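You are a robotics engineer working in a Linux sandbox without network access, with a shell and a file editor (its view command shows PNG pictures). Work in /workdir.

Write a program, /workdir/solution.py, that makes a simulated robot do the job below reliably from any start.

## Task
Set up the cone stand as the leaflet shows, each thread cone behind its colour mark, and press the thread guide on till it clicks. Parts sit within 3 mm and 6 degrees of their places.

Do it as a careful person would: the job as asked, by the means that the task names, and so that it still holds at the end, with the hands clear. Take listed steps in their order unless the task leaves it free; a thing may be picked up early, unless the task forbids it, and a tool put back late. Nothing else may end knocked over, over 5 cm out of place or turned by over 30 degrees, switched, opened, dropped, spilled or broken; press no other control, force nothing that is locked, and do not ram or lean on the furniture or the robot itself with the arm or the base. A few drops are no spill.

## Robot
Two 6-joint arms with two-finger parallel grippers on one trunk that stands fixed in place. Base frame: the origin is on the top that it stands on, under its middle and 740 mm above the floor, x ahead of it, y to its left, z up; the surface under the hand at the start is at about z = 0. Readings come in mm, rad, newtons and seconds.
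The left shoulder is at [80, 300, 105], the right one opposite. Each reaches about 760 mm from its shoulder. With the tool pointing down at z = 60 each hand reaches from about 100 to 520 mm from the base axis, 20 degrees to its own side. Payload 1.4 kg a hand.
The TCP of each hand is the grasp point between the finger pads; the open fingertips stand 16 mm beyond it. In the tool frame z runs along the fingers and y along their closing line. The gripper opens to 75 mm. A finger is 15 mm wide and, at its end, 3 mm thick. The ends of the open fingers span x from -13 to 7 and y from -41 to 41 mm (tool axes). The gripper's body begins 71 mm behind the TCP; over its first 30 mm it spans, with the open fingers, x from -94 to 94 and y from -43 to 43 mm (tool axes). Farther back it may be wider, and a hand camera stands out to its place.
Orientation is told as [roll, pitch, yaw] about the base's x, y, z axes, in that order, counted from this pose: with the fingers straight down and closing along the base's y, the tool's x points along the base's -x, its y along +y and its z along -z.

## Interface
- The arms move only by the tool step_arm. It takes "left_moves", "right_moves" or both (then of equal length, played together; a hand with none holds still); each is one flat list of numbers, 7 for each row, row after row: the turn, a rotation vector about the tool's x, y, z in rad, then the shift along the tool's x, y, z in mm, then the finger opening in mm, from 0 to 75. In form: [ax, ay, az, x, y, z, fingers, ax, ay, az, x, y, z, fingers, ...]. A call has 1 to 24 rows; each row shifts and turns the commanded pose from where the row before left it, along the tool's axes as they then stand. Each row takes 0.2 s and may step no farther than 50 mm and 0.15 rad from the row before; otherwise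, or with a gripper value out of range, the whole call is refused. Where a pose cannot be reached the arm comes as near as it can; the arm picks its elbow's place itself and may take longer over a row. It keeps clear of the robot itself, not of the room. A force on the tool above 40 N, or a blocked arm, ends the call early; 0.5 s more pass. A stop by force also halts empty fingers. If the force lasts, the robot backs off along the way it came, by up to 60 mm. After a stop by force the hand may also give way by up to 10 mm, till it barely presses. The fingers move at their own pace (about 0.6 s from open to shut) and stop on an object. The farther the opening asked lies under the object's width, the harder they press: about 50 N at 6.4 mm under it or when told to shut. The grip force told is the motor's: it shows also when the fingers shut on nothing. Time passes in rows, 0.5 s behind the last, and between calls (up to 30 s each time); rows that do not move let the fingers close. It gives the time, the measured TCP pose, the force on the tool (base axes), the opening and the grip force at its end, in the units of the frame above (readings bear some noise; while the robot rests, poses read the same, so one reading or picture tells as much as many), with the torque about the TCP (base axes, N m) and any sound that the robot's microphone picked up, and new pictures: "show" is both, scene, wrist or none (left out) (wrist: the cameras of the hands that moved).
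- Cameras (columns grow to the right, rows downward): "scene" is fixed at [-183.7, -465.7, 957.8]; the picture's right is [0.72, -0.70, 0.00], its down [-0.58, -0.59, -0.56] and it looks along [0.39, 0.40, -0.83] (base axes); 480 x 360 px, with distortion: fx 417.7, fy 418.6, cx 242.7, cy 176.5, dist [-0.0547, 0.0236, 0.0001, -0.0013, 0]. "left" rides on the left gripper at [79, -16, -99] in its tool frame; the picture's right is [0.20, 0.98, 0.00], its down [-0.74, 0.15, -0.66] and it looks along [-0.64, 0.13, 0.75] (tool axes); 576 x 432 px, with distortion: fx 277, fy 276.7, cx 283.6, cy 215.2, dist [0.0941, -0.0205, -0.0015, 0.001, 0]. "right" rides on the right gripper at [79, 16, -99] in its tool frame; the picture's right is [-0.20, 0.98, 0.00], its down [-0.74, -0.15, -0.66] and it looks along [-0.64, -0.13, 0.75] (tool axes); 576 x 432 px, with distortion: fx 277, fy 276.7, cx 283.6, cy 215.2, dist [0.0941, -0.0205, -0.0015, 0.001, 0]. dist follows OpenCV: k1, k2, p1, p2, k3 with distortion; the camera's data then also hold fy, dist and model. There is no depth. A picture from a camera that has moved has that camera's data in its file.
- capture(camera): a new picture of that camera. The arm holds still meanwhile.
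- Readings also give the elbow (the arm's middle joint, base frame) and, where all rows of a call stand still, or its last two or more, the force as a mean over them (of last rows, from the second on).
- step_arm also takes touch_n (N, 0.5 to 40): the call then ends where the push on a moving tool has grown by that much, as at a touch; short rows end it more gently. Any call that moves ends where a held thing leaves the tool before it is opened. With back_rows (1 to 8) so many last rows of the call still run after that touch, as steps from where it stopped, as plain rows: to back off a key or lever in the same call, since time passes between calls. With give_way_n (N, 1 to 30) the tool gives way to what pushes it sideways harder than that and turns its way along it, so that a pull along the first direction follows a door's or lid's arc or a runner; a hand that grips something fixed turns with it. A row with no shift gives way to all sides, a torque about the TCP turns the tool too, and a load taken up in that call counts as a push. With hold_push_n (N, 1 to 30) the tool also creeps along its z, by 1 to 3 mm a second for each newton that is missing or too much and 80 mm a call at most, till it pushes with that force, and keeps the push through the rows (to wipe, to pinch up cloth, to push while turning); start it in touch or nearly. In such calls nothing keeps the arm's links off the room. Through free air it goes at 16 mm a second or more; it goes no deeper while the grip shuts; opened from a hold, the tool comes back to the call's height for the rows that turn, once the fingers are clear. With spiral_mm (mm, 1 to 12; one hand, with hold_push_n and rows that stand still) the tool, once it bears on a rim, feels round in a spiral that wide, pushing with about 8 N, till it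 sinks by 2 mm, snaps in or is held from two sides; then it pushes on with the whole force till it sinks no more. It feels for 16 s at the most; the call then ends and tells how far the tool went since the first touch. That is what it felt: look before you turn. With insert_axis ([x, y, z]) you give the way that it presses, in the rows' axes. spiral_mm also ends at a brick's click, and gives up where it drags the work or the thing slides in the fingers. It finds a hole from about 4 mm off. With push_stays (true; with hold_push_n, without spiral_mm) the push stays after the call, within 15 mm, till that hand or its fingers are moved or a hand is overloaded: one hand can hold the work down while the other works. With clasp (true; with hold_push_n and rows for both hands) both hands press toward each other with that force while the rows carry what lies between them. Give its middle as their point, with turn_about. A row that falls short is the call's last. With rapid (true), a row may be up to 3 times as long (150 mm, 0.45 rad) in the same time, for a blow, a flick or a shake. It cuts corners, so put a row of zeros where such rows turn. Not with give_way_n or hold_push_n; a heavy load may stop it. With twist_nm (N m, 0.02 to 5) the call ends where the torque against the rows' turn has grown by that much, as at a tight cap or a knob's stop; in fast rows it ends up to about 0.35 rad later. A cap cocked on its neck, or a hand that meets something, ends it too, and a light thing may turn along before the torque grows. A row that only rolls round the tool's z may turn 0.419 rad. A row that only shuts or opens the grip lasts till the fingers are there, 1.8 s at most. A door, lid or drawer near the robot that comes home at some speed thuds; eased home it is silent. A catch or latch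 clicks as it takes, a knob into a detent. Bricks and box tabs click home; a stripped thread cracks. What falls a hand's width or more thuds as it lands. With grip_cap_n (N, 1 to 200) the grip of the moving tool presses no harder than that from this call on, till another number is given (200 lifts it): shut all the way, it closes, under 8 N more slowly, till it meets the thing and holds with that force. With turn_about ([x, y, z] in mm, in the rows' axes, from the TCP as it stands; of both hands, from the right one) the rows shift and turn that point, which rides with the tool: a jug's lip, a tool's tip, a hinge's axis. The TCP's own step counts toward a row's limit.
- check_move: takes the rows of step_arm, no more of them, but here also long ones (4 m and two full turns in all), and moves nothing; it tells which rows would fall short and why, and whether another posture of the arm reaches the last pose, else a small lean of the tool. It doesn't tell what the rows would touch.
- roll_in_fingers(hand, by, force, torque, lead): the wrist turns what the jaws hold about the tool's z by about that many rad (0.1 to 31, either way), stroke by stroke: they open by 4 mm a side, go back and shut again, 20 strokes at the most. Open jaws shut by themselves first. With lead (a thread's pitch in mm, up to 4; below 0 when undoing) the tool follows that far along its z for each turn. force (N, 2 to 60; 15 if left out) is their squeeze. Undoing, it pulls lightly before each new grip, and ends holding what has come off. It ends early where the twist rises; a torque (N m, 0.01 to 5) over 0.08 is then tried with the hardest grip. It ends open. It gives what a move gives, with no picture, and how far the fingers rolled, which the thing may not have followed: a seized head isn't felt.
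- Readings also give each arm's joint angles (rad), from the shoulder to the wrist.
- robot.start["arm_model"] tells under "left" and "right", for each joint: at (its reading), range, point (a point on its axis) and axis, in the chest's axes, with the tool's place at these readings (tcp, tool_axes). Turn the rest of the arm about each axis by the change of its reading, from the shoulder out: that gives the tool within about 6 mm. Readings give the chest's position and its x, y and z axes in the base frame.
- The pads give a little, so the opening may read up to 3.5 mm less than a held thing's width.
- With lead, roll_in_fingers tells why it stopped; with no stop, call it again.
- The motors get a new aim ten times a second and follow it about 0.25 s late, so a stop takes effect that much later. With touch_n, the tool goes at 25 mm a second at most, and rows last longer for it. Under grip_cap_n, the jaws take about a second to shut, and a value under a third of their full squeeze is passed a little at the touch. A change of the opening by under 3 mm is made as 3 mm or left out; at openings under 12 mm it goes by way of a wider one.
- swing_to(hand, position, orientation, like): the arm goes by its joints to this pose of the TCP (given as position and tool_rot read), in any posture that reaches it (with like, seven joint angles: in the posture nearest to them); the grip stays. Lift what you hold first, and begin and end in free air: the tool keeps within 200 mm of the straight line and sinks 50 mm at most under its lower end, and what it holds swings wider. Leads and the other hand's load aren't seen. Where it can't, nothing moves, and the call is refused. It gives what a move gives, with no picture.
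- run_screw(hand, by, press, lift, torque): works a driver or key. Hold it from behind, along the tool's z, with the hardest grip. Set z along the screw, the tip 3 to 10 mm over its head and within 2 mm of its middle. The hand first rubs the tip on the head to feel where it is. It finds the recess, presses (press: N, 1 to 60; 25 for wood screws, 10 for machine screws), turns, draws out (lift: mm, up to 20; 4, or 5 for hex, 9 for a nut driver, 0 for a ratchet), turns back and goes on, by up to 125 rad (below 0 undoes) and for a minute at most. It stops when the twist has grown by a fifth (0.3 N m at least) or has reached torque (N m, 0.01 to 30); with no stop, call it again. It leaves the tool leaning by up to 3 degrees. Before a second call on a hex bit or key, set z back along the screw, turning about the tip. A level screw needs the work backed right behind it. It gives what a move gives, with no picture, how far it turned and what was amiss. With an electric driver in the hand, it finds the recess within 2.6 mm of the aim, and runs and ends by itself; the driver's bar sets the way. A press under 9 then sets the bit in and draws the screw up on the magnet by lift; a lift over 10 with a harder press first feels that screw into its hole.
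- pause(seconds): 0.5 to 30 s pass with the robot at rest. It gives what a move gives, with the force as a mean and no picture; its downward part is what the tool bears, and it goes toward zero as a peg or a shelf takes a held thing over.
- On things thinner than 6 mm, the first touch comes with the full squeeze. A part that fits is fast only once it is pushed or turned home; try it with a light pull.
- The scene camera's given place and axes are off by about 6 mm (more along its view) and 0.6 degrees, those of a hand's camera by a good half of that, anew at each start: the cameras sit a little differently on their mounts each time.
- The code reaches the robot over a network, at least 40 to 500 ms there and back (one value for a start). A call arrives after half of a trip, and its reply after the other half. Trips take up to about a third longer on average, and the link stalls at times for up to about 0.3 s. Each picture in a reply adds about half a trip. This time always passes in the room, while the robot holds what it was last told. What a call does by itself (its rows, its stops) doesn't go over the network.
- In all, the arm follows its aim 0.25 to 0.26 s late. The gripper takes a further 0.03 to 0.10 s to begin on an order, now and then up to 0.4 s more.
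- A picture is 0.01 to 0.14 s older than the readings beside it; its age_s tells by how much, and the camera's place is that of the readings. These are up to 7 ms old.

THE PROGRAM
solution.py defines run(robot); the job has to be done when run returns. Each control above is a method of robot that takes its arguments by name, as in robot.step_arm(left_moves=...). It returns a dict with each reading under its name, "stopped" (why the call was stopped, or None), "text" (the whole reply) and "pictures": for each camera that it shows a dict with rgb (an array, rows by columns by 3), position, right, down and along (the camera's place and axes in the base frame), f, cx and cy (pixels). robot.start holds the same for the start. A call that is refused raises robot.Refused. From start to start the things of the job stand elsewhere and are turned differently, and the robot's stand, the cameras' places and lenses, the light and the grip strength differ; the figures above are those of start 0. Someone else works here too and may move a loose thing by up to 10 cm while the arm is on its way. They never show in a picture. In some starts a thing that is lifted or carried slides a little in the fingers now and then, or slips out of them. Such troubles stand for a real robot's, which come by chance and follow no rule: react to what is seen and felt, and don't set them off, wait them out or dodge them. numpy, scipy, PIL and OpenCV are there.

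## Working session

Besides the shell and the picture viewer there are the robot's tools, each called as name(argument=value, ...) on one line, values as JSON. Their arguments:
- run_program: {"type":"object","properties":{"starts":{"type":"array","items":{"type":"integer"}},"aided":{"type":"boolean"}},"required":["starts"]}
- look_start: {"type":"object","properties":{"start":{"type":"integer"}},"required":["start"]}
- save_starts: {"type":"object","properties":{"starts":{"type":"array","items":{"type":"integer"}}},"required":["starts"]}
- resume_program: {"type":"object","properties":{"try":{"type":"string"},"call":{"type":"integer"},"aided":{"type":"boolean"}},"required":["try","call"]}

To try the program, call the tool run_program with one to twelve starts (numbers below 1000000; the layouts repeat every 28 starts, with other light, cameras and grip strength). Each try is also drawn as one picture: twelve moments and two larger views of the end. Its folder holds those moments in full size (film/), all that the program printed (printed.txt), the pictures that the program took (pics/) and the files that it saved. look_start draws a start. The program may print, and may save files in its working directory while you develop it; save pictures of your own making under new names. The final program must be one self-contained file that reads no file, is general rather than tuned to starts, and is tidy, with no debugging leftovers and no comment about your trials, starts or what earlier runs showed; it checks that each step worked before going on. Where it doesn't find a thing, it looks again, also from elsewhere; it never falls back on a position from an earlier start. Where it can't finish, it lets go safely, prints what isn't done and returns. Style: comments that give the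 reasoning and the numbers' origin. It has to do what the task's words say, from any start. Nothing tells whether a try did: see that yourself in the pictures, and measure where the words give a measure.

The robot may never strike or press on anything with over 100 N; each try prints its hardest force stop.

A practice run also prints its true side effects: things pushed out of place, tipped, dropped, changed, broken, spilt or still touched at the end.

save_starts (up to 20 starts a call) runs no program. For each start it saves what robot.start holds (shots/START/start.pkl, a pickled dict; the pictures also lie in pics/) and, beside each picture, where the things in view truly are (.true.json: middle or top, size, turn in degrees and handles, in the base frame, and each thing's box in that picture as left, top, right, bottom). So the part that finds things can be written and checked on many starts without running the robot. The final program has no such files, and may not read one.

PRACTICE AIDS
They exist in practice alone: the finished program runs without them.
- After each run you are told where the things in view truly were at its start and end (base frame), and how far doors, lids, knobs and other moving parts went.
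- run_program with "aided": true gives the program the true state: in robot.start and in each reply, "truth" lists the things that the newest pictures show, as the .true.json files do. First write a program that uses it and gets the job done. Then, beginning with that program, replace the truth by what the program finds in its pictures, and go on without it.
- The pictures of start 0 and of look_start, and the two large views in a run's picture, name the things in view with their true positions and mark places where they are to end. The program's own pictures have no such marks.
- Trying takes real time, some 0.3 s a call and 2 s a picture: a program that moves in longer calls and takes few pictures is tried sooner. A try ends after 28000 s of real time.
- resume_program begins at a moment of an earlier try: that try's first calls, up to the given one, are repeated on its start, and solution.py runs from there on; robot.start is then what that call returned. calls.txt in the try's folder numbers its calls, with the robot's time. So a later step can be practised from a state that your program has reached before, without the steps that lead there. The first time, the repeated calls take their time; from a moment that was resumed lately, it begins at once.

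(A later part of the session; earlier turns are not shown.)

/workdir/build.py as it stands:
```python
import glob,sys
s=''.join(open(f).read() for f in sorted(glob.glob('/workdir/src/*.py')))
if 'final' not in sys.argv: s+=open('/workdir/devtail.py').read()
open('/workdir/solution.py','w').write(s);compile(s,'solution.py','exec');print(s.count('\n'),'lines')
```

```bash
cd /workdir && cat src/f_seeing.py
```

```text
# ---------------------------------------------------------------- seeing

def fingers_kind(opening):
    """The fingers' outlines; farther back than these, the real fingers are rounded."""
    solids = finger_solids(opening)
    keeps = (lambda p, eye: p[:, 2] > -10.4,
             lambda p, eye: (p[:, 2] < -11.8) & (p[:, 2] > np.where(p[:, 0] < -5, -24, -38)))
    return Kind("fingers", "dark", solids, [Outline(s, DARK, keep=keeps[k % 2]) for k, s in enumerate(solids)])


def levelled(place):
    return about(UP, yaw_of(place), where(place))


class Calibration:
    """Finds the arms' errors from sightings of things that stand on the table, all seen from several postures."""

    def __init__(self, arms):
        self.arms, self.sightings, self.cuts, self.cost = arms, [], set(), 0.0

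    def add(self, view, landmark, seen):
        """A landmark that someone has moved shows as a jump in the misfit; its sightings are then cut in two."""
        weight = np.linalg.cholesky(np.linalg.inv(seen.doubt + spread((0.12, 0.12, 1e4 if seen.kind.round else 0.12), 0.6))).T
        self.sightings.append((view.arm, view.reading, landmark, inverse(view.camera) @ seen.place, weight))
        best = self.solve(self.cuts)
        if best[0] > self.cost + 30:
            options = [self.solve(self.cuts | {k}) for k, s in enumerate(self.sightings) if s[2] is landmark]
            best = min([(best[0] - 15, *best[1:])] + options[1:], key=lambda option: option[0])
        self.cost, self.cuts, errors, places = best
        for arm, values in zip(self.arms, errors):
            arm.errors = values
        for (_, _, thing, _, _), place in zip(self.sightings, places):
            thing.place = place

    def solve(self, cuts):
        arms, readings, landmarks, seen, weights = zip(*self.sightings)
        readings, seen, weights = np.array(readings), np.array(seen), np.array(weights)
        keys = [(id(mark), sum(c <= k and landmarks[c] is mark for c in cuts)) for k, mark in enumerate(landmarks)]
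        firsts = [keys.index(key) for key in dict.fromkeys(keys)]
        index = np.array([firsts.index(keys.index(key)) for key in keys])
        mine = [np.array([a is arm for a in arms]) for arm in self.arms]
        # A tray or the base lies flat on the table; a cone stands on its tray or, less likely, beside it.
        sizes = np.array([(1e-4, 1e-4, 1, 100, 100, 0.2) if landmarks[k].kind.flat else (0.01, 0.01, 1, 100, 100, 2)
                          for k in firsts])

        def believed(errors):
            cameras = np.empty_like(seen)
            for arm, rows, values in zip(self.arms, mine, errors):
                if rows.any():
                    cameras[rows] = arm.true_camera(readings[rows], values)
            return cameras @ seen

        guesses = levelled(believed([arm.errors for arm in self.arms])[firsts])
        guesses[:, 2, 3] = [0 if landmarks[k].kind.flat else BOARD_TOP for k in firsts]
        split = 2 * len(ERROR_SIZES)

        def unpack(x):
            return x[:split].reshape(2, -1) * ERROR_SIZES, nudged(guesses, x[split:].reshape(-1, 6) * sizes)[index]

        def misfit(x):
            errors, places = unpack(x)
            return np.r_[(weights @ step_between(believed(errors), places)[..., None]).ravel(), x]

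        start = np.r_[np.ravel([arm.errors / ERROR_SIZES for arm in self.arms]), np.zeros(sizes.size)]
        result = least_squares(misfit, start, loss="soft_l1", f_scale=3, x_scale="jac", ftol=1e-3, max_nfev=20)
        return (result.cost, cuts, *unpack(result.x))


UNKNOWN_HEIGHT = 120.0      # the cones' tops; only the mast and the leaflet are taller
TABLE = ((60, 640), (-780, 480))      # x and y of what the hands can reach on it


class Eyes:
    """Takes pictures and keeps the scene's things in line with them."""

    def __init__(self, robot, scene):
        self.robot, self.scene = robot, scene
        self.postures = {arm: [] for arm in scene.arms}      # from where each arm has looked round lately

    def measure_mount(self, arm, picture):
        """The camera sits some 3 mm off its given place; the fingers in its picture show where."""
        fingers, = fit([View(picture, arm.given_mount)], [Thing(fingers_kind(arm.width), HERE, spread(0.3, 3.6))],
                       reaches=(14, 10, 7, 5, 3, 2))
        if fingers.support > arm.mount_support:
            arm.mount, arm.mount_support = inverse(fingers.place) @ arm.given_mount, fingers.support

    def picture(self, arm):
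        picture = self.robot.capture(camera=arm.side)["pictures"][arm.side]
        arm.reading = camera_of(picture) @ inverse(arm.given_mount)
        if arm.mount_support < 0.85 and arm.width > 70:
            self.measure_mount(arm, picture)
        self.scene.update()
        view, other = View(picture, arm.camera), self.scene.other(arm)
        view.arm, view.reading = arm, arm.reading
        view.blot(view.free, [b[0] for b in arm.bodies(arm.q[None], loaded=False)[:5]], 4)
        view.blot(view.free, [b[0] for b in other.bodies(other.q[None], loaded=False)], 3)
        return view

    def travel(self, arm, goal):
        """Moves an arm to these joint angles if there is a clear way."""
        path = self.scene.way(arm, goal)
        if path is not None:
            arm.follow(path)
        return path is not None

    def go_to_see(self, arm, point, distance, **wishes):
        """Brings an arm's camera before a point; tells whether that could be done."""
        return any(self.travel(arm, goal) for goal in islice(self.scene.viewpoints(arm, point, distance, **wishes), 3))

    def look_round(self, arm, point, count):
        """Up to `count` views of the things round a point, each from a new posture."""
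        near = [t for t in self.scene.things if norm((where(t.place) - point)[:2]) < 100]
        for _ in range(0 if arm.load else count):
            self.park(self.scene.other(arm))
            if self.go_to_see(arm, point, 260, seen=self.postures[arm], through=near):
                self.postures[arm] = self.postures[arm][-7:] + [arm.q]
                view = self.picture(arm)
                view.blot(view.free, [s for a in self.scene.arms if a.load for s in a.load.solids()], 6)
                yield view

    def park(self, arm):
        """Folds an arm up at its own side, high over the trays. An arm with a load stays where it is."""
        tool = about(UP, arm.sign * 50 * DEG, arm.chain.foot) @ shifted(aimed(0, 32 * DEG), (190, 0, 225))
        if not arm.load and norm(arm.angles_for(tool) - arm.q) > 0.1:
            self.travel(arm, arm.angles_for(tool))

    @staticmethod
    def candidates(views, kind, stances, known=(), area=TABLE):
        """Rough poses of a kind, best first; what the `known` things of the same look cover does not count."""
        greys = {"dark": ("dark",), "metal": ("dark", "pale", "metal"), "pale": ("pale",)}.get(kind.look, (kind.look,))
        alike = [s for t in known if t.kind.look in greys for s in t.solids()]
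        images = [view.blot(view.likeness(kind.look), alike, 2) for view in views]
        spots = grid(*(np.arange(*ends, kind.pitch) for ends in area), (0,))
        if len(kind.cores) == 1 and not kind.flat:     # most spots are ruled out by the look of the middle alone
            centres = spots + apply(stances, kind.middle).mean(0)
            votes = np.array([view.lookup(image, view.local(centres)) / norm(view.local(centres)) ** 2
                              for view, image in zip(views, images)])
            spots = spots[votes.sum(0) > 0.1 * np.abs(votes).sum(0)]
        return sweep(views, images, kind, stances, spots, (10 if kind is GUIDE else 50) * DEG)    # its hub tells no heading

    def sight(self, view, kind, last=None):
        """A landmark in a single view whose camera may be degrees and centimetres off."""
        if last is None:
            stances = kind.headed(HERE)
            middle, reach = where(view.camera) + 240 * unit(view.camera[:3, 2] * (1, 1, 0)), 230
        else:          # 100 mm for someone's doing, and some more for the arm's error
            stances = about(UP, yaw_of(last) + np.arange(-30, 31, 5) * DEG)[:1 if kind.round else None]
            middle, reach = where(last), 130
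        guesses = self.candidates([view], kind, shifted(stances, BOARD_TOP * kind.round * UP),
                                  area=middle[:2, None] + (-reach, reach))
        found = [fit([view], [Thing(kind, guess, spread(4, 20))], reaches=(16, 11, 7, 5, 3, 2, 2))[0]
                 for guess in islice(guesses, 4)]
        best = max(found, key=lambda t: t.count * t.support, default=None)
        return best if best and best.support > 0.66 and best.count > (30 if kind.round else 70) else None

    def survey(self):
        """Finds the base, the pad tray and the cones, and calibrates both arms on them; returns the views."""
        scene, (left, right) = self.scene, self.scene.arms
        scene.floor, scene.things = UNKNOWN_HEIGHT, []
        calibration, landmarks, views = Calibration(scene.arms), {}, []
        plain, cones = base(), list(CONES.values())

        def study(view, kinds):
            views.append(view)
            for kind in kinds:
                view.camera = view.arm.camera
                found = self.sight(view, kind, landmarks[kind].place if kind in landmarks else None)
                if found:
                    if kind not in landmarks:
                        landmarks[kind] = Thing(kind, found.place)
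                        scene.things.append(landmarks[kind])
                    calibration.add(view, landmarks[kind], found)

        def middle(kinds):
            return np.mean([apply(landmarks[k].place, k.middle) for k in kinds if k in landmarks], 0)

        for arm, kinds, heading in ((left, [FULL_TRAY], -15), (right, cones, -30), (right, [plain], 40)):
            for aside, radius in ((0, 130), (-28, 130), (28, 130), (0, 210), (-45, 190), (45, 190)):
                if not all(kind in landmarks for kind in kinds):
                    if self.travel(arm, arm.angles_for(arm.drawn_in((heading + aside) * DEG, radius))):
                        study(self.picture(arm), kinds)
            if not any(kind in landmarks for kind in kinds):
                raise Trouble(f"the {kinds[0].name} is not to be seen")
        # The table stands in a corner, whose right wall is 235 mm or more past the middle of the cones. Till the
        # leaflet is found, a wider one is taken to stand close behind the base.
        scene.walls = [block(3000, 200, 0, 1000) + (middle(cones)[1] - 210 - 100) * Y,
                       LEAFLET.solids[0] * (1, 1.5, 1) + middle([plain]) + 140 * X]
        for arm, kinds, count in ((right, [plain], 4), (right, cones, 3), (right, [FULL_TRAY], 1), (left, [plain], 4),
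                                  (left, [FULL_TRAY], 4)):
            for view in self.look_round(arm, middle(kinds), count):
                study(view, kinds)
        for view in views:
            view.camera = view.arm.true_camera(view.reading, view.arm.errors)
        scene.stand, tray = landmarks[plain], landmarks[FULL_TRAY]
        tray.kind = TRAY
        scene.things += [Thing(PAD, tray.place @ pose(p)) for p in PAD_PLACES] + [Thing(MAST, tray.place @ pose(MAST_PLACE))]
        return views

    def read_marks(self, views):
        """The colours of the base's marks, in the order of the spindles."""
        spots = apply(self.scene.stand.place, np.array([m.mean(0) for m in marks()]))
        likes = {colour: sum(v.lookup(v.likeness(colour), v.local(spots)) for v in views) for colour in CONES}
        return max(permutations(CONES), key=lambda order: sum(likes[colour][k] for k, colour in enumerate(order)))

    @staticmethod
    def refine(views, kind, guess, others, leaning=False):
        """Fits one thing in the views that show it best; if that looks promising, its lookalikes are tried as well.

        A part may also be `leaning` on a tray's edge, by more than a fit finds from an upright guess.
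        """
        doubt = spread(10, 6) if isinstance(kind, Part) else spread((0.2, 0.2, 4), (8, 8, 0.7))
        if kind is MAST and lean_of(guess) < 10 * DEG:      # it mirrors the wood, but it stands only in a socket
            doubt = spread(0.7, 2)
        chosen = [views[k] for k in clearest(views, apply(guess, np.vstack(kind.cores)), 3)] or views[-1:]
        leans = pose(kind.middle) @ about(lathe((1, 0), count=6), 20 * DEG) @ pose(-kind.middle)
        found = []
        for twist, handicap in [(HERE, 0), *kind.lookalikes, *((lean, 0.08) for lean in leans if leaning)]:
            if not found or found[0][1].support > 0.38:
                thing, = fit(chosen, [Thing(kind, guess @ twist, doubt)], others, reaches=(10, 10, 7, 4, 3, 2))
                found.append((thing.support - handicap, thing))
        return max(found, key=lambda pair: pair[0])[1]

    def detect(self, views, kind, number, known, area=TABLE, stances=None):
        """Up to `number` things of a kind that the views show, besides the `known` things."""
        found = []

        def offer(thing, enough):
            """False fits have up to half of their outline met, true ones mostly over three quarters."""
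            middle = apply(thing.place, kind.middle)
            apart = all(norm(middle - apply(t.place, t.kind.middle)) > 22 for t in known + found if t.kind.look == kind.look)
            if len(found) < number and apart and thing.support > enough and thing.count > 35:
                found.append(thing)

        for group in stances or [shifted(kind.headed(s), z * UP) for s in kind.stances for z in kind.levels]:
            tried = []
            for guess in islice(self.candidates(views, kind, group, known + found, area), 30 if kind is GUIDE else 6 + 2 * number):
                tried.append(self.refine(views, kind, guess, known + found))
                offer(tried[-1], 0.8)
                if len(found) == number:
                    return found
            for thing in sorted(tried, key=lambda t: -t.support)[:2 * number]:
                offer(self.refine(views, kind, thing.place, known + found, kind.round), 0.6)
            if len(found) == number:
                break
        return found

    def fills(self, views, thing):
        """Whether a thing's look fills its outline; that tells more than edges do where dark stands on dark."""
        others = [s for t in self.scene.loose() if t not in (thing, self.scene.stand) for s in t.solids()]
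        hits = []
        for view in views:
            inside = cv2.erode(1 - view.blot(np.ones_like(view.free), thing.solids()[:1], 1), np.ones((7, 7), np.uint8))
            hits += list(view.likeness(thing.kind.look)[view.blot(inside & view.free, others, 1) > 0] > -0.5)
        return len(hits) < 60 or np.mean(hits) > 0.55

    def confirm(self, views, thing):
        """Whether a thing is still there, which holds unless near views show otherwise. Its pose is kept up."""
        kind = thing.kind
        views = [v for v in views if norm(apply(thing.place, kind.middle) - where(v.camera)) < 380 + kind.radius]
        if not views or (thing.seat is not None and kind is HOLDER):
            return self.fills(views, thing)
        found = self.refine(views, kind, thing.place, [t for t in self.scene.loose() if t is not thing])
        if found.shown > 30 and not found.convincing:
            return False
        if found.shown > 30 and thing.seat is None:
            thing.place = found.place
        self.scene.update()
        return thing.seat is None or found.shown <= 30 or norm(where(found.place) - where(thing.place)) < 9

    def take_stock(self, views, doubted):
        """Brings the scene in line with these views. Returns the missing kinds of part, and the base if it is missing.

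        Mounted parts can't get away, so only those in `doubted` are checked.
        """
        scene, missing = self.scene, []

        def seek(kind, near, stances=None, without=None):
            known = [t for t in scene.loose() if t is not without and not (without is scene.stand and t.seat is not None)]
            return self.detect(views, kind, 1, known, np.asarray(near)[:2, None] + (-130, 130), stances)

        for thing in [t for t in scene.loose() if not isinstance(t.kind, Part)]:     # faint things stay as known if not found
            if not self.confirm(views, thing):
                headings = about(UP, yaw_of(thing.place) + np.arange(-45, 46, 5) * DEG)
                found = seek(thing.kind, where(thing.place), [headings], thing)
                thing.place = found[0].place if found else thing.place
                missing += [thing.kind] * (thing is scene.stand and not found)
                scene.update()
        for thing in [t for t in scene.loose() if isinstance(t.kind, Part) and (t.seat is None or t in doubted)]:
            if not self.confirm(views, thing):
                scene.things.remove(thing)
        aloft = {MAST: [scene.of(TRAY)[0].place @ pose(MAST_PLACE), scene.stand.place @ pose(PLATE_TOP * UP)],
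                 GUIDE: [t.place @ pose((MAST_LENGTH - GUIDE.depth) * UP) for t in scene.of(MAST) if t.seat is not None]}
        for kind in (PAD, HOLDER, *CONES.values(), GUIDE, MAST):
            number = (len(SPINDLES) if kind in (PAD, HOLDER) else 1) - len(scene.of(kind))
            if number:
                found = [self.refine(views, kind, place, scene.loose()) for place in aloft.get(kind, ())]
                found = [t for t in found if t.support > 0.75 and t.count > 35][:1] or self.detect(views, kind, number, scene.loose())
                scene.things += found
                missing += [kind] * (len(found) < number)
        for kind, parts in ((CONE_TRAY, list(CONES.values())), (REST, [GUIDE])):
            places = [where(t.place) for t in scene.things if t.kind in parts]
            if places and not scene.of(kind):
                scene.things += seek(kind, np.mean(places, 0))
        if not scene.of(LEAFLET):
            scene.things += seek(LEAFLET, where(scene.stand.place) + 230 * X, [about(UP, np.arange(-40, 41, 5) * DEG)])
        if scene.of(LEAFLET):
            del scene.walls[1:]
        return missing

    def search(self, spots, views=(), doubted=()):
        """Looks round these spots and takes stock; while something is missing, it looks farther afield."""
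        scene, views, missing = self.scene, list(views), list(CONES.values())
        for stage in range(4):
            scene.floor = UNKNOWN_HEIGHT if set(missing) & set(CONES.values()) else 55.0     # a holder on a tray
            for arm in scene.arms:
                for spot in spots:
                    views += self.look_round(arm, spot, int(arm.sign * spot[1] > -180) + int(arm.sign * spot[1] > -40))
            before = scene.loose()
            missing = self.take_stock(views, doubted) if views else missing
            if not missing:
                break
            if stage == 0:      # where they were, or where their like are kept
                homes = [TRAY if kind in (PAD, HOLDER, MAST) else REST if kind is GUIDE else CONE_TRAY for kind in missing]
                spots = [*spots[-1:], *(where(t.place) for t in before if t not in scene.things or t.kind in homes)][:4]
            else:
                spots = grid([(400,), (180,), ()][stage - 1], np.arange(-520, 400, 180), (20,))
        scene.floor = 55.0 if missing else 30.0
        scene.stand_found = scene.stand.kind not in missing
        if not scene.stand_found:
            raise Trouble("the base is not to be seen")

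    @staticmethod
    def expected(thing, arm):
        """A thing as a fit's first guess. In a hand it is free mainly to pivot about the closing line, and to slide."""
        if not arm:
            return Thing(thing.kind, thing.place, spread(1 if thing.kind is MAST else 4, 3))
        to_part = carried(inverse(arm.grip.tool))
        doubt = spread((0.5, 1.2, 0.7) if thing.kind is MAST else (3, 4, 2), (2, 0.8, 2))
        return Thing(thing.kind.held, thing.place, to_part @ doubt @ to_part.T)

    @staticmethod
    def slipped(views, arm, guess, others):
        """The best fit for a load that has swung between the fingertips or slid down, sought in steps of 8 and 12 mm."""
        pivot = arm.tool @ pose(PINCH)
        slips = grid(np.arange(-48, 49, 8), (0, 12, 24))
        places = pivot @ about(Y, slips[:, 0] / guess.kind.radius) @ inverse(pivot) @ guess.place
        found = [fit(views, [Thing(guess.kind, place, 2 * guess.doubt)], others, (14, 7, 3, 2), 2)[0]
                 for place in shifted(places, -slips[:, 1:] * UP)]
        return found[np.argmax([t.count / (t.shown + 5) for t in found] - slips.clip(-24, 24) ** 2 @ (1e-4, 2e-4))]

    def measure(self, views, thing, with_stand=False):
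        """Refits a thing that should be about where it is believed to be, and the stand if asked; returns the fit."""
        scene = self.scene
        scene.update()
        arm = next((arm for arm in scene.arms if arm.load is thing), None)
        members = [t for t in scene.assembly() if with_stand and t is not thing]
        others = [t for t in scene.things if t is not thing and t not in members]
        # A cone has nearly 2 mm of play on its holder, the mast next to none in its socket.
        stand = [Thing(t.kind, t.place, spread(0.7, 3) if t is scene.stand else spread(0.1, 0.2) if t.kind is MAST
                       else spread(0.3, (1.2, 1.2, 0.4)), t.seat) for t in members]
        guess, reaches = self.expected(thing, arm), (22, 10, 5, 3, 2, 2)
        found = fit(views, stand + [guess], others, reaches, 2)
        if arm and found[-1].support < 0.6:
            guess.place = self.slipped(views, arm, guess, others + found[:-1]).place
            again = fit(views, stand + [guess], others, reaches[1:], 1)
            found = again if again[-1].support > max(found[-1].support + 0.15, 0.67) else found
        if with_stand:
            scene.stand_found = found[0].convincing
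            if not scene.stand_found:
                raise Trouble("the base is not where it was")
            scene.stand.place = found[0].place
        if not (found[-1].convincing or (arm and found[-1].support > 0.4)):       # the fingers feel that a load is there
            raise Trouble(f"the {thing.kind.name} is not where it was")
        thing.place = found[-1].place
        if arm:
            arm.grip = Grip(0 * UP, inverse(thing.place) @ arm.tool, 0 * UP, arm.grip.width)
        scene.update()
        return found[-1]
```

```bash
cd /workdir && cat src/g_job.py
```

```text
# ---------------------------------------------------------------- the job

class Seat(namedtuple("Seat", "kind stand offset")):
    """Where a kind of part belongs on the base."""

    @property
    def place(self):
        return self.stand.place @ self.offset

    def miss(self, thing):
        """How far a part is above this seat, beside it, and turned from it."""
        step = step_between(self.place, self.kind.nearest(thing.place, self.place))
        return step[5], norm(step[3:5]), norm(step[:3])

    def over(self, arm, height):
        """The tool pose that holds the arm's load this high over the seat."""
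        return self.kind.nearest(self.place @ pose(height * UP), arm.tool @ inverse(arm.grip.tool)) @ arm.grip.tool

    def take(self, thing):
        thing.place = self.kind.nearest(self.place, thing.place) if self.kind.round else self.place
        thing.seat = inverse(self.stand.place) @ thing.place


class Job:
    def __init__(self, robot):
        self.arms = [Arm(robot, side) for side in ("left", "right")]
        self.scene = Scene(self.arms)
        self.eyes = Eyes(robot, self.scene)
        self.colours = None                   # of the marks
        self.part, self.seat = None, None     # what is being worked on
        for arm in self.arms:
            self.eyes.measure_mount(arm, robot.start["pictures"][arm.side])

    @property
    def carrier(self):
        return next((arm for arm in self.arms if arm.load), None)

    @property
    def clicked(self):
        return any(sound in arm.heard for arm in self.arms for sound in ("click", "snap"))

    def prepare(self):
        for arm in self.arms:      # straight up from between whatever is near, then back toward the shoulder
            arm.slide(shifted(aimed(yaw_of(arm.tool @ DOWNWARD), 15 * DEG), where(arm.tool) * (1, 1, 0) + 175 * UP))
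            arm.slide(arm.drawn_in(arm.q[0], 170), 25)
        views = self.eyes.survey()
        self.colours = self.eyes.read_marks(views)
        self.scene.stand.kind = base(self.colours)
        self.eyes.search([], views[3:])

    def open_seats(self):
        """The empty seats of the first of the leaflet's steps that is not done."""
        on_pad, on_mast = PLATE_TOP + 8, PLATE_TOP + MAST_LENGTH - GUIDE.depth
        steps = [[(PAD, u, PLATE_TOP) for u in SPINDLES], [(HOLDER, u, on_pad) for u in SPINDLES],
                 [(CONES[colour], u, on_pad) for colour, u in zip(self.colours, SPINDLES)],
                 [(MAST, 0, PLATE_TOP)], [(GUIDE, 0, on_mast)]]
        self.scene.update()
        for step in steps:
            empty = [Seat(kind, self.scene.stand, pose((u, 0, z))) for kind, u, z in step
                     if not any(t.seat is not None and abs(t.seat[0, 3] - u) < 1 for t in self.scene.of(kind))]
            if empty:
                return empty
        return []

    def choose(self, things):
        """One of these parts and a seat for it, with the first leg of its route; None if no part has one.

        Far seats come first, so that no hand has to reach over mounted parts; near parts, for the same reason.
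        """
        pairs, best = [(thing, seat) for seat in self.open_seats() for thing in things if thing.kind is seat.kind], None
        stock = sum(where(thing.place) / len(pairs) for thing, _ in pairs)
        for thing, seat in sorted(pairs, key=lambda pair: (-norm(where(pair[1].place) - stock), where(pair[0].place)[0])):
            leg = self.scene.route(thing, seat.place)
            if leg and (best is None or leg.cost < best[2].cost):
                best = thing, seat, leg
            if best and (best[2].last or best[2].cost < 2 * RELAY_COST):
                break
        return best

    def advance(self):
        """Picks up a part unless one is held, and brings it to its seat or to a place on the way there."""
        scene = self.scene
        if not self.carrier:
            self.part, free = None, [t for t in scene.things if isinstance(t.kind, Part) and t.seat is None]
            plate = Obstacles([apply(scene.stand.place, block(344, 96, 0, 100))])
            in_the_way = [t for t in free if plate.gap([s[None] for s in t.solids()])[0] < 0]
            for scene.caution in (1.0, 0.3):
                self.part, self.seat, leg = self.choose(in_the_way) or self.choose(free) or (None, None, None)
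                if leg:
                    break
            else:
                raise Trouble(f"no {self.open_seats()[0].kind.name} is to be seen that can be brought to its place")
            scene.setbacks.append(leg.take)      # till it has turned out otherwise
            self.pick(leg.arm, self.part, leg.grip, leg.take)
            scene.setbacks.pop()
        leg = scene.route(self.part, self.seat.place) or scene.route(self.part)
        if not leg:
            raise Trouble(f"no room to put the {self.part.kind.name} down")
        scene.setbacks.append(leg.give)
        if leg.last:
            self.put_on(leg.arm, self.seat, leg.give)
        else:
            self.set_down(leg.arm, leg.give)
            self.look([leg.arm], self.part)
        scene.setbacks.pop()

    def go(self, arm, tool):
        self.eyes.park(self.scene.other(arm))
        if not self.eyes.travel(arm, arm.angles_for(tool)):
            raise Trouble(f"no clear way for the {arm.side} hand")

    def look(self, arms, thing, with_stand=False):
        return self.eyes.measure([self.eyes.picture(arm) for arm in arms], thing, with_stand)

    def lift_off(self, arm):
        """Raises a load till it is clear of any spindle, peg or socket."""
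        self.scene.update()
        thing, rise = arm.load, LIFT + 5 - np.vstack(arm.load.solids())[:, 2].min()
        for above, beside, _ in (seat.miss(thing) for seat in self.open_seats() if seat.kind is thing.kind):
            rise = max(rise, thing.kind.depth + HOVER - above) if beside < 25 else rise
        if rise > 5:
            arm.slide(shifted(arm.tool, rise * UP), 5)

    def pick(self, arm, thing, grip, tool):
        kind = thing.kind
        arm.fingers(grip.width + kind.play)
        self.go(arm, tool @ pose(-BACK_OFF * UP))
        for _ in range(3):       # seen from here, the part's pose bears the same error as the hand's
            self.look([arm], thing)
            thing.place = kind.nearest(thing.place, tool @ inverse(grip.tool))
            tool = thing.place @ grip.tool
            if norm(where(tool @ pose(-BACK_OFF * UP)) - where(arm.tool)) < 7:
                break
            arm.slide(tool @ pose(-BACK_OFF * UP))
        if arm.approach(tool, tool[:3, 2], 1.5) > 4:
            raise Trouble(f"the fingers met something before the {kind.name}")
        arm.fingers(kind.shut, grip_cap_n=kind.squeeze)
        if not (kind.shut or grip.width) - 6 < arm.width < grip.width + 3:
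            raise Trouble(f"the fingers did not shut on the {kind.name}")
        # The fingers centre the part and set it square between them; what they missed by otherwise stays.
        taken = nudged(grip.tool, step_between(tool, arm.tool) * (0, 1, 0, 1, 0, 1))
        arm.load, arm.grip = thing, Grip(0 * UP, taken, 0 * UP, grip.width)
        self.lift_off(arm)
        if kind is not MAST:      # its own hand's camera sees too little of the mast
            self.look([arm], thing)
        if norm(where(arm.grip.tool) - where(taken)) > 13:      # it would not stay in the fingers for long
            arm.sink(np.vstack(thing.solids())[:, 2].min() + 5)
            self.release(arm)
            raise Trouble(f"the {kind.name} slid in the fingers")

    def post_watcher(self, arm, seat, seen=()):
        """Brings the other hand's camera to see the seat from the side, out of the carrying hand's way.

        Where the cones hide the socket, a view of the mast above them still tells where its foot is.
        """
        watcher, kind = self.scene.other(arm), seat.kind
        tip, seated = apply(seat.place, (kind.depth + HOVER / 2) * UP), seat.over(arm, 0)
        way = arm.angles_for(np.array([seat.over(arm, kind.depth / 2), seated, seated @ pose(-BACK_OFF * UP)]))
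        wishes = dict(seen=seen, also=[solid for body in arm.bodies(way, loaded=False) for solid in body], steep=0.45,
                      across=unit((tip - where((watcher if seen else arm).camera)) * (1, 1, 0)))
        aims = ((0, 200), (70, 200), (70, 300)) if kind is MAST else ((0, 150), (0, 260))
        return any(self.eyes.go_to_see(watcher, tip + higher * UP, distance, **wishes) for higher, distance in aims)

    def enter(self, arm, seat, cameras, thorough):
        """Lines the load up over its seat and lowers it by a part of the way; tells whether it went on."""
        thing, depth = arm.load, seat.kind.depth
        for _ in range(3):
            self.look(cameras, thing, True)
            miss = step_between(arm.tool, seat.over(arm, depth + HOVER))
            if norm(miss[3:]) < 8 and norm(miss[:3]) < 2.5 * DEG:
                break
            if norm(miss[3:]) > 30 or norm(miss[:3]) > 12 * DEG:       # more than the room kept round the hand allows for
                raise Trouble(f"the {thing.kind.name} is far off its line")
            arm.slide(seat.over(arm, depth + HOVER), 4)
        arm.approach(seat.over(arm, depth + 13), -UP, 0.8)      # the joints' slack is then taken up as it will stay
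        views = [self.eyes.picture(camera) for camera in cameras]
        if thorough and len(cameras) > 1 and self.post_watcher(arm, seat, [cameras[1].q]):
            views.append(self.eyes.picture(cameras[1]))
        self.eyes.measure(views, thing, True)
        arm.approach(seat.over(arm, depth + 3), -UP, 0.6)
        arm.sink((where(arm.tool) - where(seat.over(arm, depth - 14)))[2])
        above, beside, turned = seat.miss(self.look(cameras, thing, True))
        return above < depth - 6 and beside < 4.5 and turned < 10 * DEG

    def put_on(self, arm, seat, tool):
        scene, thing, kind = self.scene, arm.load, seat.kind
        self.go(arm, shifted(tool, (kind.depth + HOVER) * UP))
        cameras = [arm, scene.other(arm)] if self.post_watcher(arm, seat) else [arm]
        for each in self.arms:      # only a click from now on counts
            each.heard = ""
        for attempt in range(3):      # the mast's foot is out of its own hand's sight, so that takes a third view
            if self.enter(arm, seat, cameras, attempt or kind is MAST):
                break
            self.lift_off(arm)
        else:
            raise Trouble(f"the {kind.name} does not go on")
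        arm.sink(seat.miss(thing)[0] + 3)
        scene.update()
        if seat.miss(thing)[0] > 7:
            raise Trouble(f"the {kind.name} sticks on its way down")
        seat.take(thing)
        self.release(arm)
        if kind is HOLDER:
            if not self.eyes.fills([self.eyes.picture(arm)], thing):
                raise Trouble("the cone holder is not on its pad")
            return
        found = self.look(cameras, thing, True)
        if np.any(np.abs(seat.miss(found)) > (5, 5, 6 * DEG)):      # the task's limits, and 2 mm for the pictures' error
            thing.seat, thing.place = None, found.place
            raise Trouble(f"the {kind.name} does not sit right")

    def set_down(self, arm, tool):
        self.go(arm, shifted(tool, LIFT * UP))
        if not arm.approach(shifted(tool, 10 * UP), -UP, 3.0):
            arm.sink((where(arm.tool) - where(tool))[2] + 8)
        self.release(arm)

    def release(self, arm):
        self.scene.update()
        opening = arm.grip.width + arm.load.kind.play
        arm.load = None
        arm.fingers(opening)
        arm.slide(arm.tool @ pose(-BACK_OFF * UP), 8)

    def press_guide(self):
        """Held by its rod, the guide would cant under a firm push. So the shut fingers press on the hub itself."""
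        self.part = guide = self.scene.of(GUIDE)[0]
        top = apply(guide.place, HUB_TOP * UP)
        arm, tool = self.scene.pressing(top) or (None, None)
        if not arm:
            raise Trouble("no hand can press on the thread guide")
        self.scene.setbacks.append(tool)
        arm.fingers(40)
        self.go(arm, shifted(tool, BACK_OFF * UP))
        tool = shifted(tool, apply(self.look([arm], guide).place, HUB_TOP * UP) - top)
        arm.fingers(0)
        arm.approach(shifted(tool, 4 * UP), -UP)
        arm.sink(16, 7)
        arm.press(lambda: self.clicked)
        arm.slide(shifted(arm.tool, BACK_OFF * UP))
        if not self.clicked:
            raise Trouble("the thread guide did not click")

    def get_clear(self, arm):
        """Takes a hand out of whatever it was in the middle of. It keeps a part that it still holds."""
        scene, thing = self.scene, arm.load
        arm.fingers(arm.opening)
        if thing and arm.holding:
            return self.lift_off(arm)
        if thing:
            scene.update()
            above, beside, _ = self.seat.miss(thing)
            if beside < 8 and above < thing.kind.depth + 2 * HOVER:      # it may have dropped into place
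                self.seat.take(thing)
            else:
                scene.things.remove(thing)
        arm.load, obstacles = None, scene.obstacles(arm)
        if arm.opening < WIDE_OPEN and (thing or arm.holding):
            arm.fingers(max(arm.width, arm.grip.width if thing else 0) + 12)
        if obstacles.gap(arm.bodies(arm.q[None]))[0] < 15 or thing:
            ways = [between(arm.tool, shifted(arm.tool, BACK_OFF * way), 4) for way in (-arm.tool[:3, 2], UP)]
            ways = [way for way in ways if np.isfinite(arm.strain(way[-1], 0))]
            if ways:
                arm.slide(max(ways, key=lambda way: obstacles.gap(arm.bodies(arm.angles_for(way))).sum())[-1], 8)

    def put_aside(self, arm):
        leg = self.scene.route(arm.load)
        if not leg:
            raise Trouble(f"no room to put the {arm.load.kind.name} down")
        self.set_down(arm, leg.give)

    def regain(self):
        """After a setback: frees the hands, and finds out where everything is now."""
        scene, part = self.scene, self.part
        for arm in self.arms:
            self.get_clear(arm)
        if self.carrier and part.kind is not MAST:
            try:
                self.look([self.carrier], part)
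            except Trouble:       # it has turned in the fingers
                self.put_aside(self.carrier)
        if self.carrier and scene.stand_found:
            return
        spots = [where(t.place) * (1, 1, 0) for t in (scene.stand, None if self.carrier else part) if t]
        self.eyes.search(spots, doubted=[part])
        for seat in self.open_seats():
            for thing in scene.of(seat.kind):
                if thing.seat is None and thing in scene.loose() and np.all(np.abs(seat.miss(thing)) < (7, 7, 10 * DEG)):
                    seat.take(thing)

    def work(self):
        """Goes on with the job from wherever it stands."""
        if self.colours is None:
            self.prepare()
        else:
            self.regain()
        while self.open_seats():
            self.advance()
        if not self.clicked:
            self.press_guide()

    def leave(self):
        """Puts down what is held and takes the hands away."""
        for arm in self.arms:
            self.get_clear(arm)
            if arm.load:
                self.put_aside(arm)
        for arm in self.arms:
            self.eyes.park(arm)
            arm.fingers(WIDE_OPEN)

    def report(self):
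        if self.colours is None:
            return "Not done: nothing is set up, as the stand and its parts were not found."
        if self.open_seats():
            names = ", ".join(seat.kind.name for seat in self.open_seats())
            return f"Not done: still to go on are {names}, and the parts of any later steps."
        return "Done." if self.clicked else "Not done: the thread guide is on the mast, but it has not clicked."


def run(robot):
    job = Job(robot)
    for task, tries in ((job.work, 20), (job.leave, 3)):
        for _ in range(tries):
            try:
                task()
                break
            except (Trouble, robot.Refused) as trouble:
                print("Setback:", trouble)
    print(job.report())
```

```bash
cd /workdir && echo '{"draw":1,"most":10,"secs":4200}' > devcfg.json && python3 build.py && cat devtail.py | head -60
```

```text
2065 lines

# ======== development harness (never part of the final file)
import pickle as _pk, time as _tm, os as _os, json as _js, traceback as _tb
np.set_printoptions(suppress=True,precision=1,linewidth=250)
_LOG=[None]
def L(*a):
    print(*a,file=_LOG[0],flush=True)
class Recorder:
    def __init__(s,robot,n=0):
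        s.t0=_tm.time();s.r=robot;s.start=robot.start;s.Refused=robot.Refused;s.n=n;s.f=open('calls.pkl','wb');s.truth={};s.keep(None,{},robot.start)
    def keep(s,m,k,r):
        d=dict(r);d['pictures']={c:{a:b for a,b in p.items() if a!='rgb'} for c,p in (r.get('pictures') or {}).items()}
        _pk.dump((s.n,m,k,d),s.f);s.f.flush()
    def __getattr__(s,m):
        def call(**k):
            if _tm.time()-s.t0>_CFG.get('secs',3000): raise Enough
            r=getattr(s.r,m)(**k);s.n+=1;s.keep(m,k,r);_note(s.n,m,k,r);return r
        return call
class Replayer:
    class Refused(Exception): pass
    def __init__(s,run):
        s.run=run;s.calls=[];f=open(run+'/calls.pkl','rb')
        try:
            while 1: s.calls.append(_pk.load(f))
        except EOFError: pass
        import glob as _g
        fs=sorted(_g.glob(run+'/pics/*.png'),key=lambda f:int(f.split('/')[-1].split('_')[0]));s.file={}
        for c in ('scene','left','right'):
            for n,f in zip([n for n,m,k,d in s.calls if c in d['pictures']],[f for f in fs if f.endswith(c+'.png')]): s.file[n,c]=f
        s.i=0;s.n=s.calls[0][0];s.start=s.load(0)
    def load(s,i):
        n,m,k,d=s.calls[i]
        for c,p in d['pictures'].items(): p['rgb']=cv2.imread(s.file[n,c])[...,::-1].copy()
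        return d
    def __getattr__(s,m):
        def call(**k):
            s.i+=1
            if s.i>=len(s.calls) or s.calls[s.i][1]!=m or set(k)!=set(s.calls[s.i][2]) or k.get('camera')!=s.calls[s.i][2].get('camera'): raise SystemExit('replay diverges at %d'%s.i)
            s.n=s.calls[s.i][0];r=s.load(s.i);_note(s.n,m,k,r);return r
        return call
_R=[None];_TRUTH=[]
def _note(n,m,k,r):
    _TRUTH[:]=r.get('truth') or _TRUTH
    if m=='capture': return
    h='left' if 'left_moves' in k or k.get('hand')=='left' else 'right'
    o={a:b for a,b in k.items() if 'moves' not in a};rows=np.reshape(k.get(h+'_moves',[0]*7),(-1,7))
    extra=[l for l in r['text'].split('\n') if any(w in l.lower() for w in('sound','click','thud','short','slid','heard'))]
    if _CFG.get('calls') or (r['stopped'] and 'as was asked' not in r['stopped'] and 'grip_cap_n' not in o) or extra: L('  #%d %s %dr'%(n,h[0],len(rows)),np.round(r[h+'_position'],1),'F',r[h+'_force'],'w',r[h+'_opening'],r[h+'_gripper_force'],o or '',(r['stopped'] or '')[:110],*[e[:200] for e in extra])
_CFG={}
def overlay(views,things,others,name):
    ims=[]
    for v in views[:3]:
        im=cv2.resize((255*(v.rgb/255)**.8*(.7+.3*v.free[...,None])).astype(np.uint8),None,fx=2,fy=2,interpolation=cv2.INTER_CUBIC)
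        ts=things if v is views[0] else _fit([v],[Thing(t.kind,t.place,VIEW_DOUBT) for t in things],others,(4,2))
        for t in ts:
            e=Edges(v,t.kind.outlines,t.place,t.kind.screens(v,t.place,[(o.kind,o.place) for o in [*ts,*others] if o is not t]));off,seen=e.measure(2)
            for p,ok in zip(e.pixels,seen&(abs(off)<.9)): cv2.circle(im,tuple(np.round(((p+.5)*2-.5)*8).astype(int)),11,(0,255,0) if ok else (255,0,0),-1,cv2.LINE_AA,3)
        ims.append(im[::-1,::-1])
    cv2.imwrite(name,np.hstack(ims)[...,::-1],[cv2.IMWRITE_JPEG_QUALITY,88])
def brief(t): return '%s %s y%.1f l%.1f s%.2f n%d'%(t.kind.name,where(t.place).round(1),yaw_of(t.place)/DEG,lean_of(t.place)/DEG,t.support,t.count)
```

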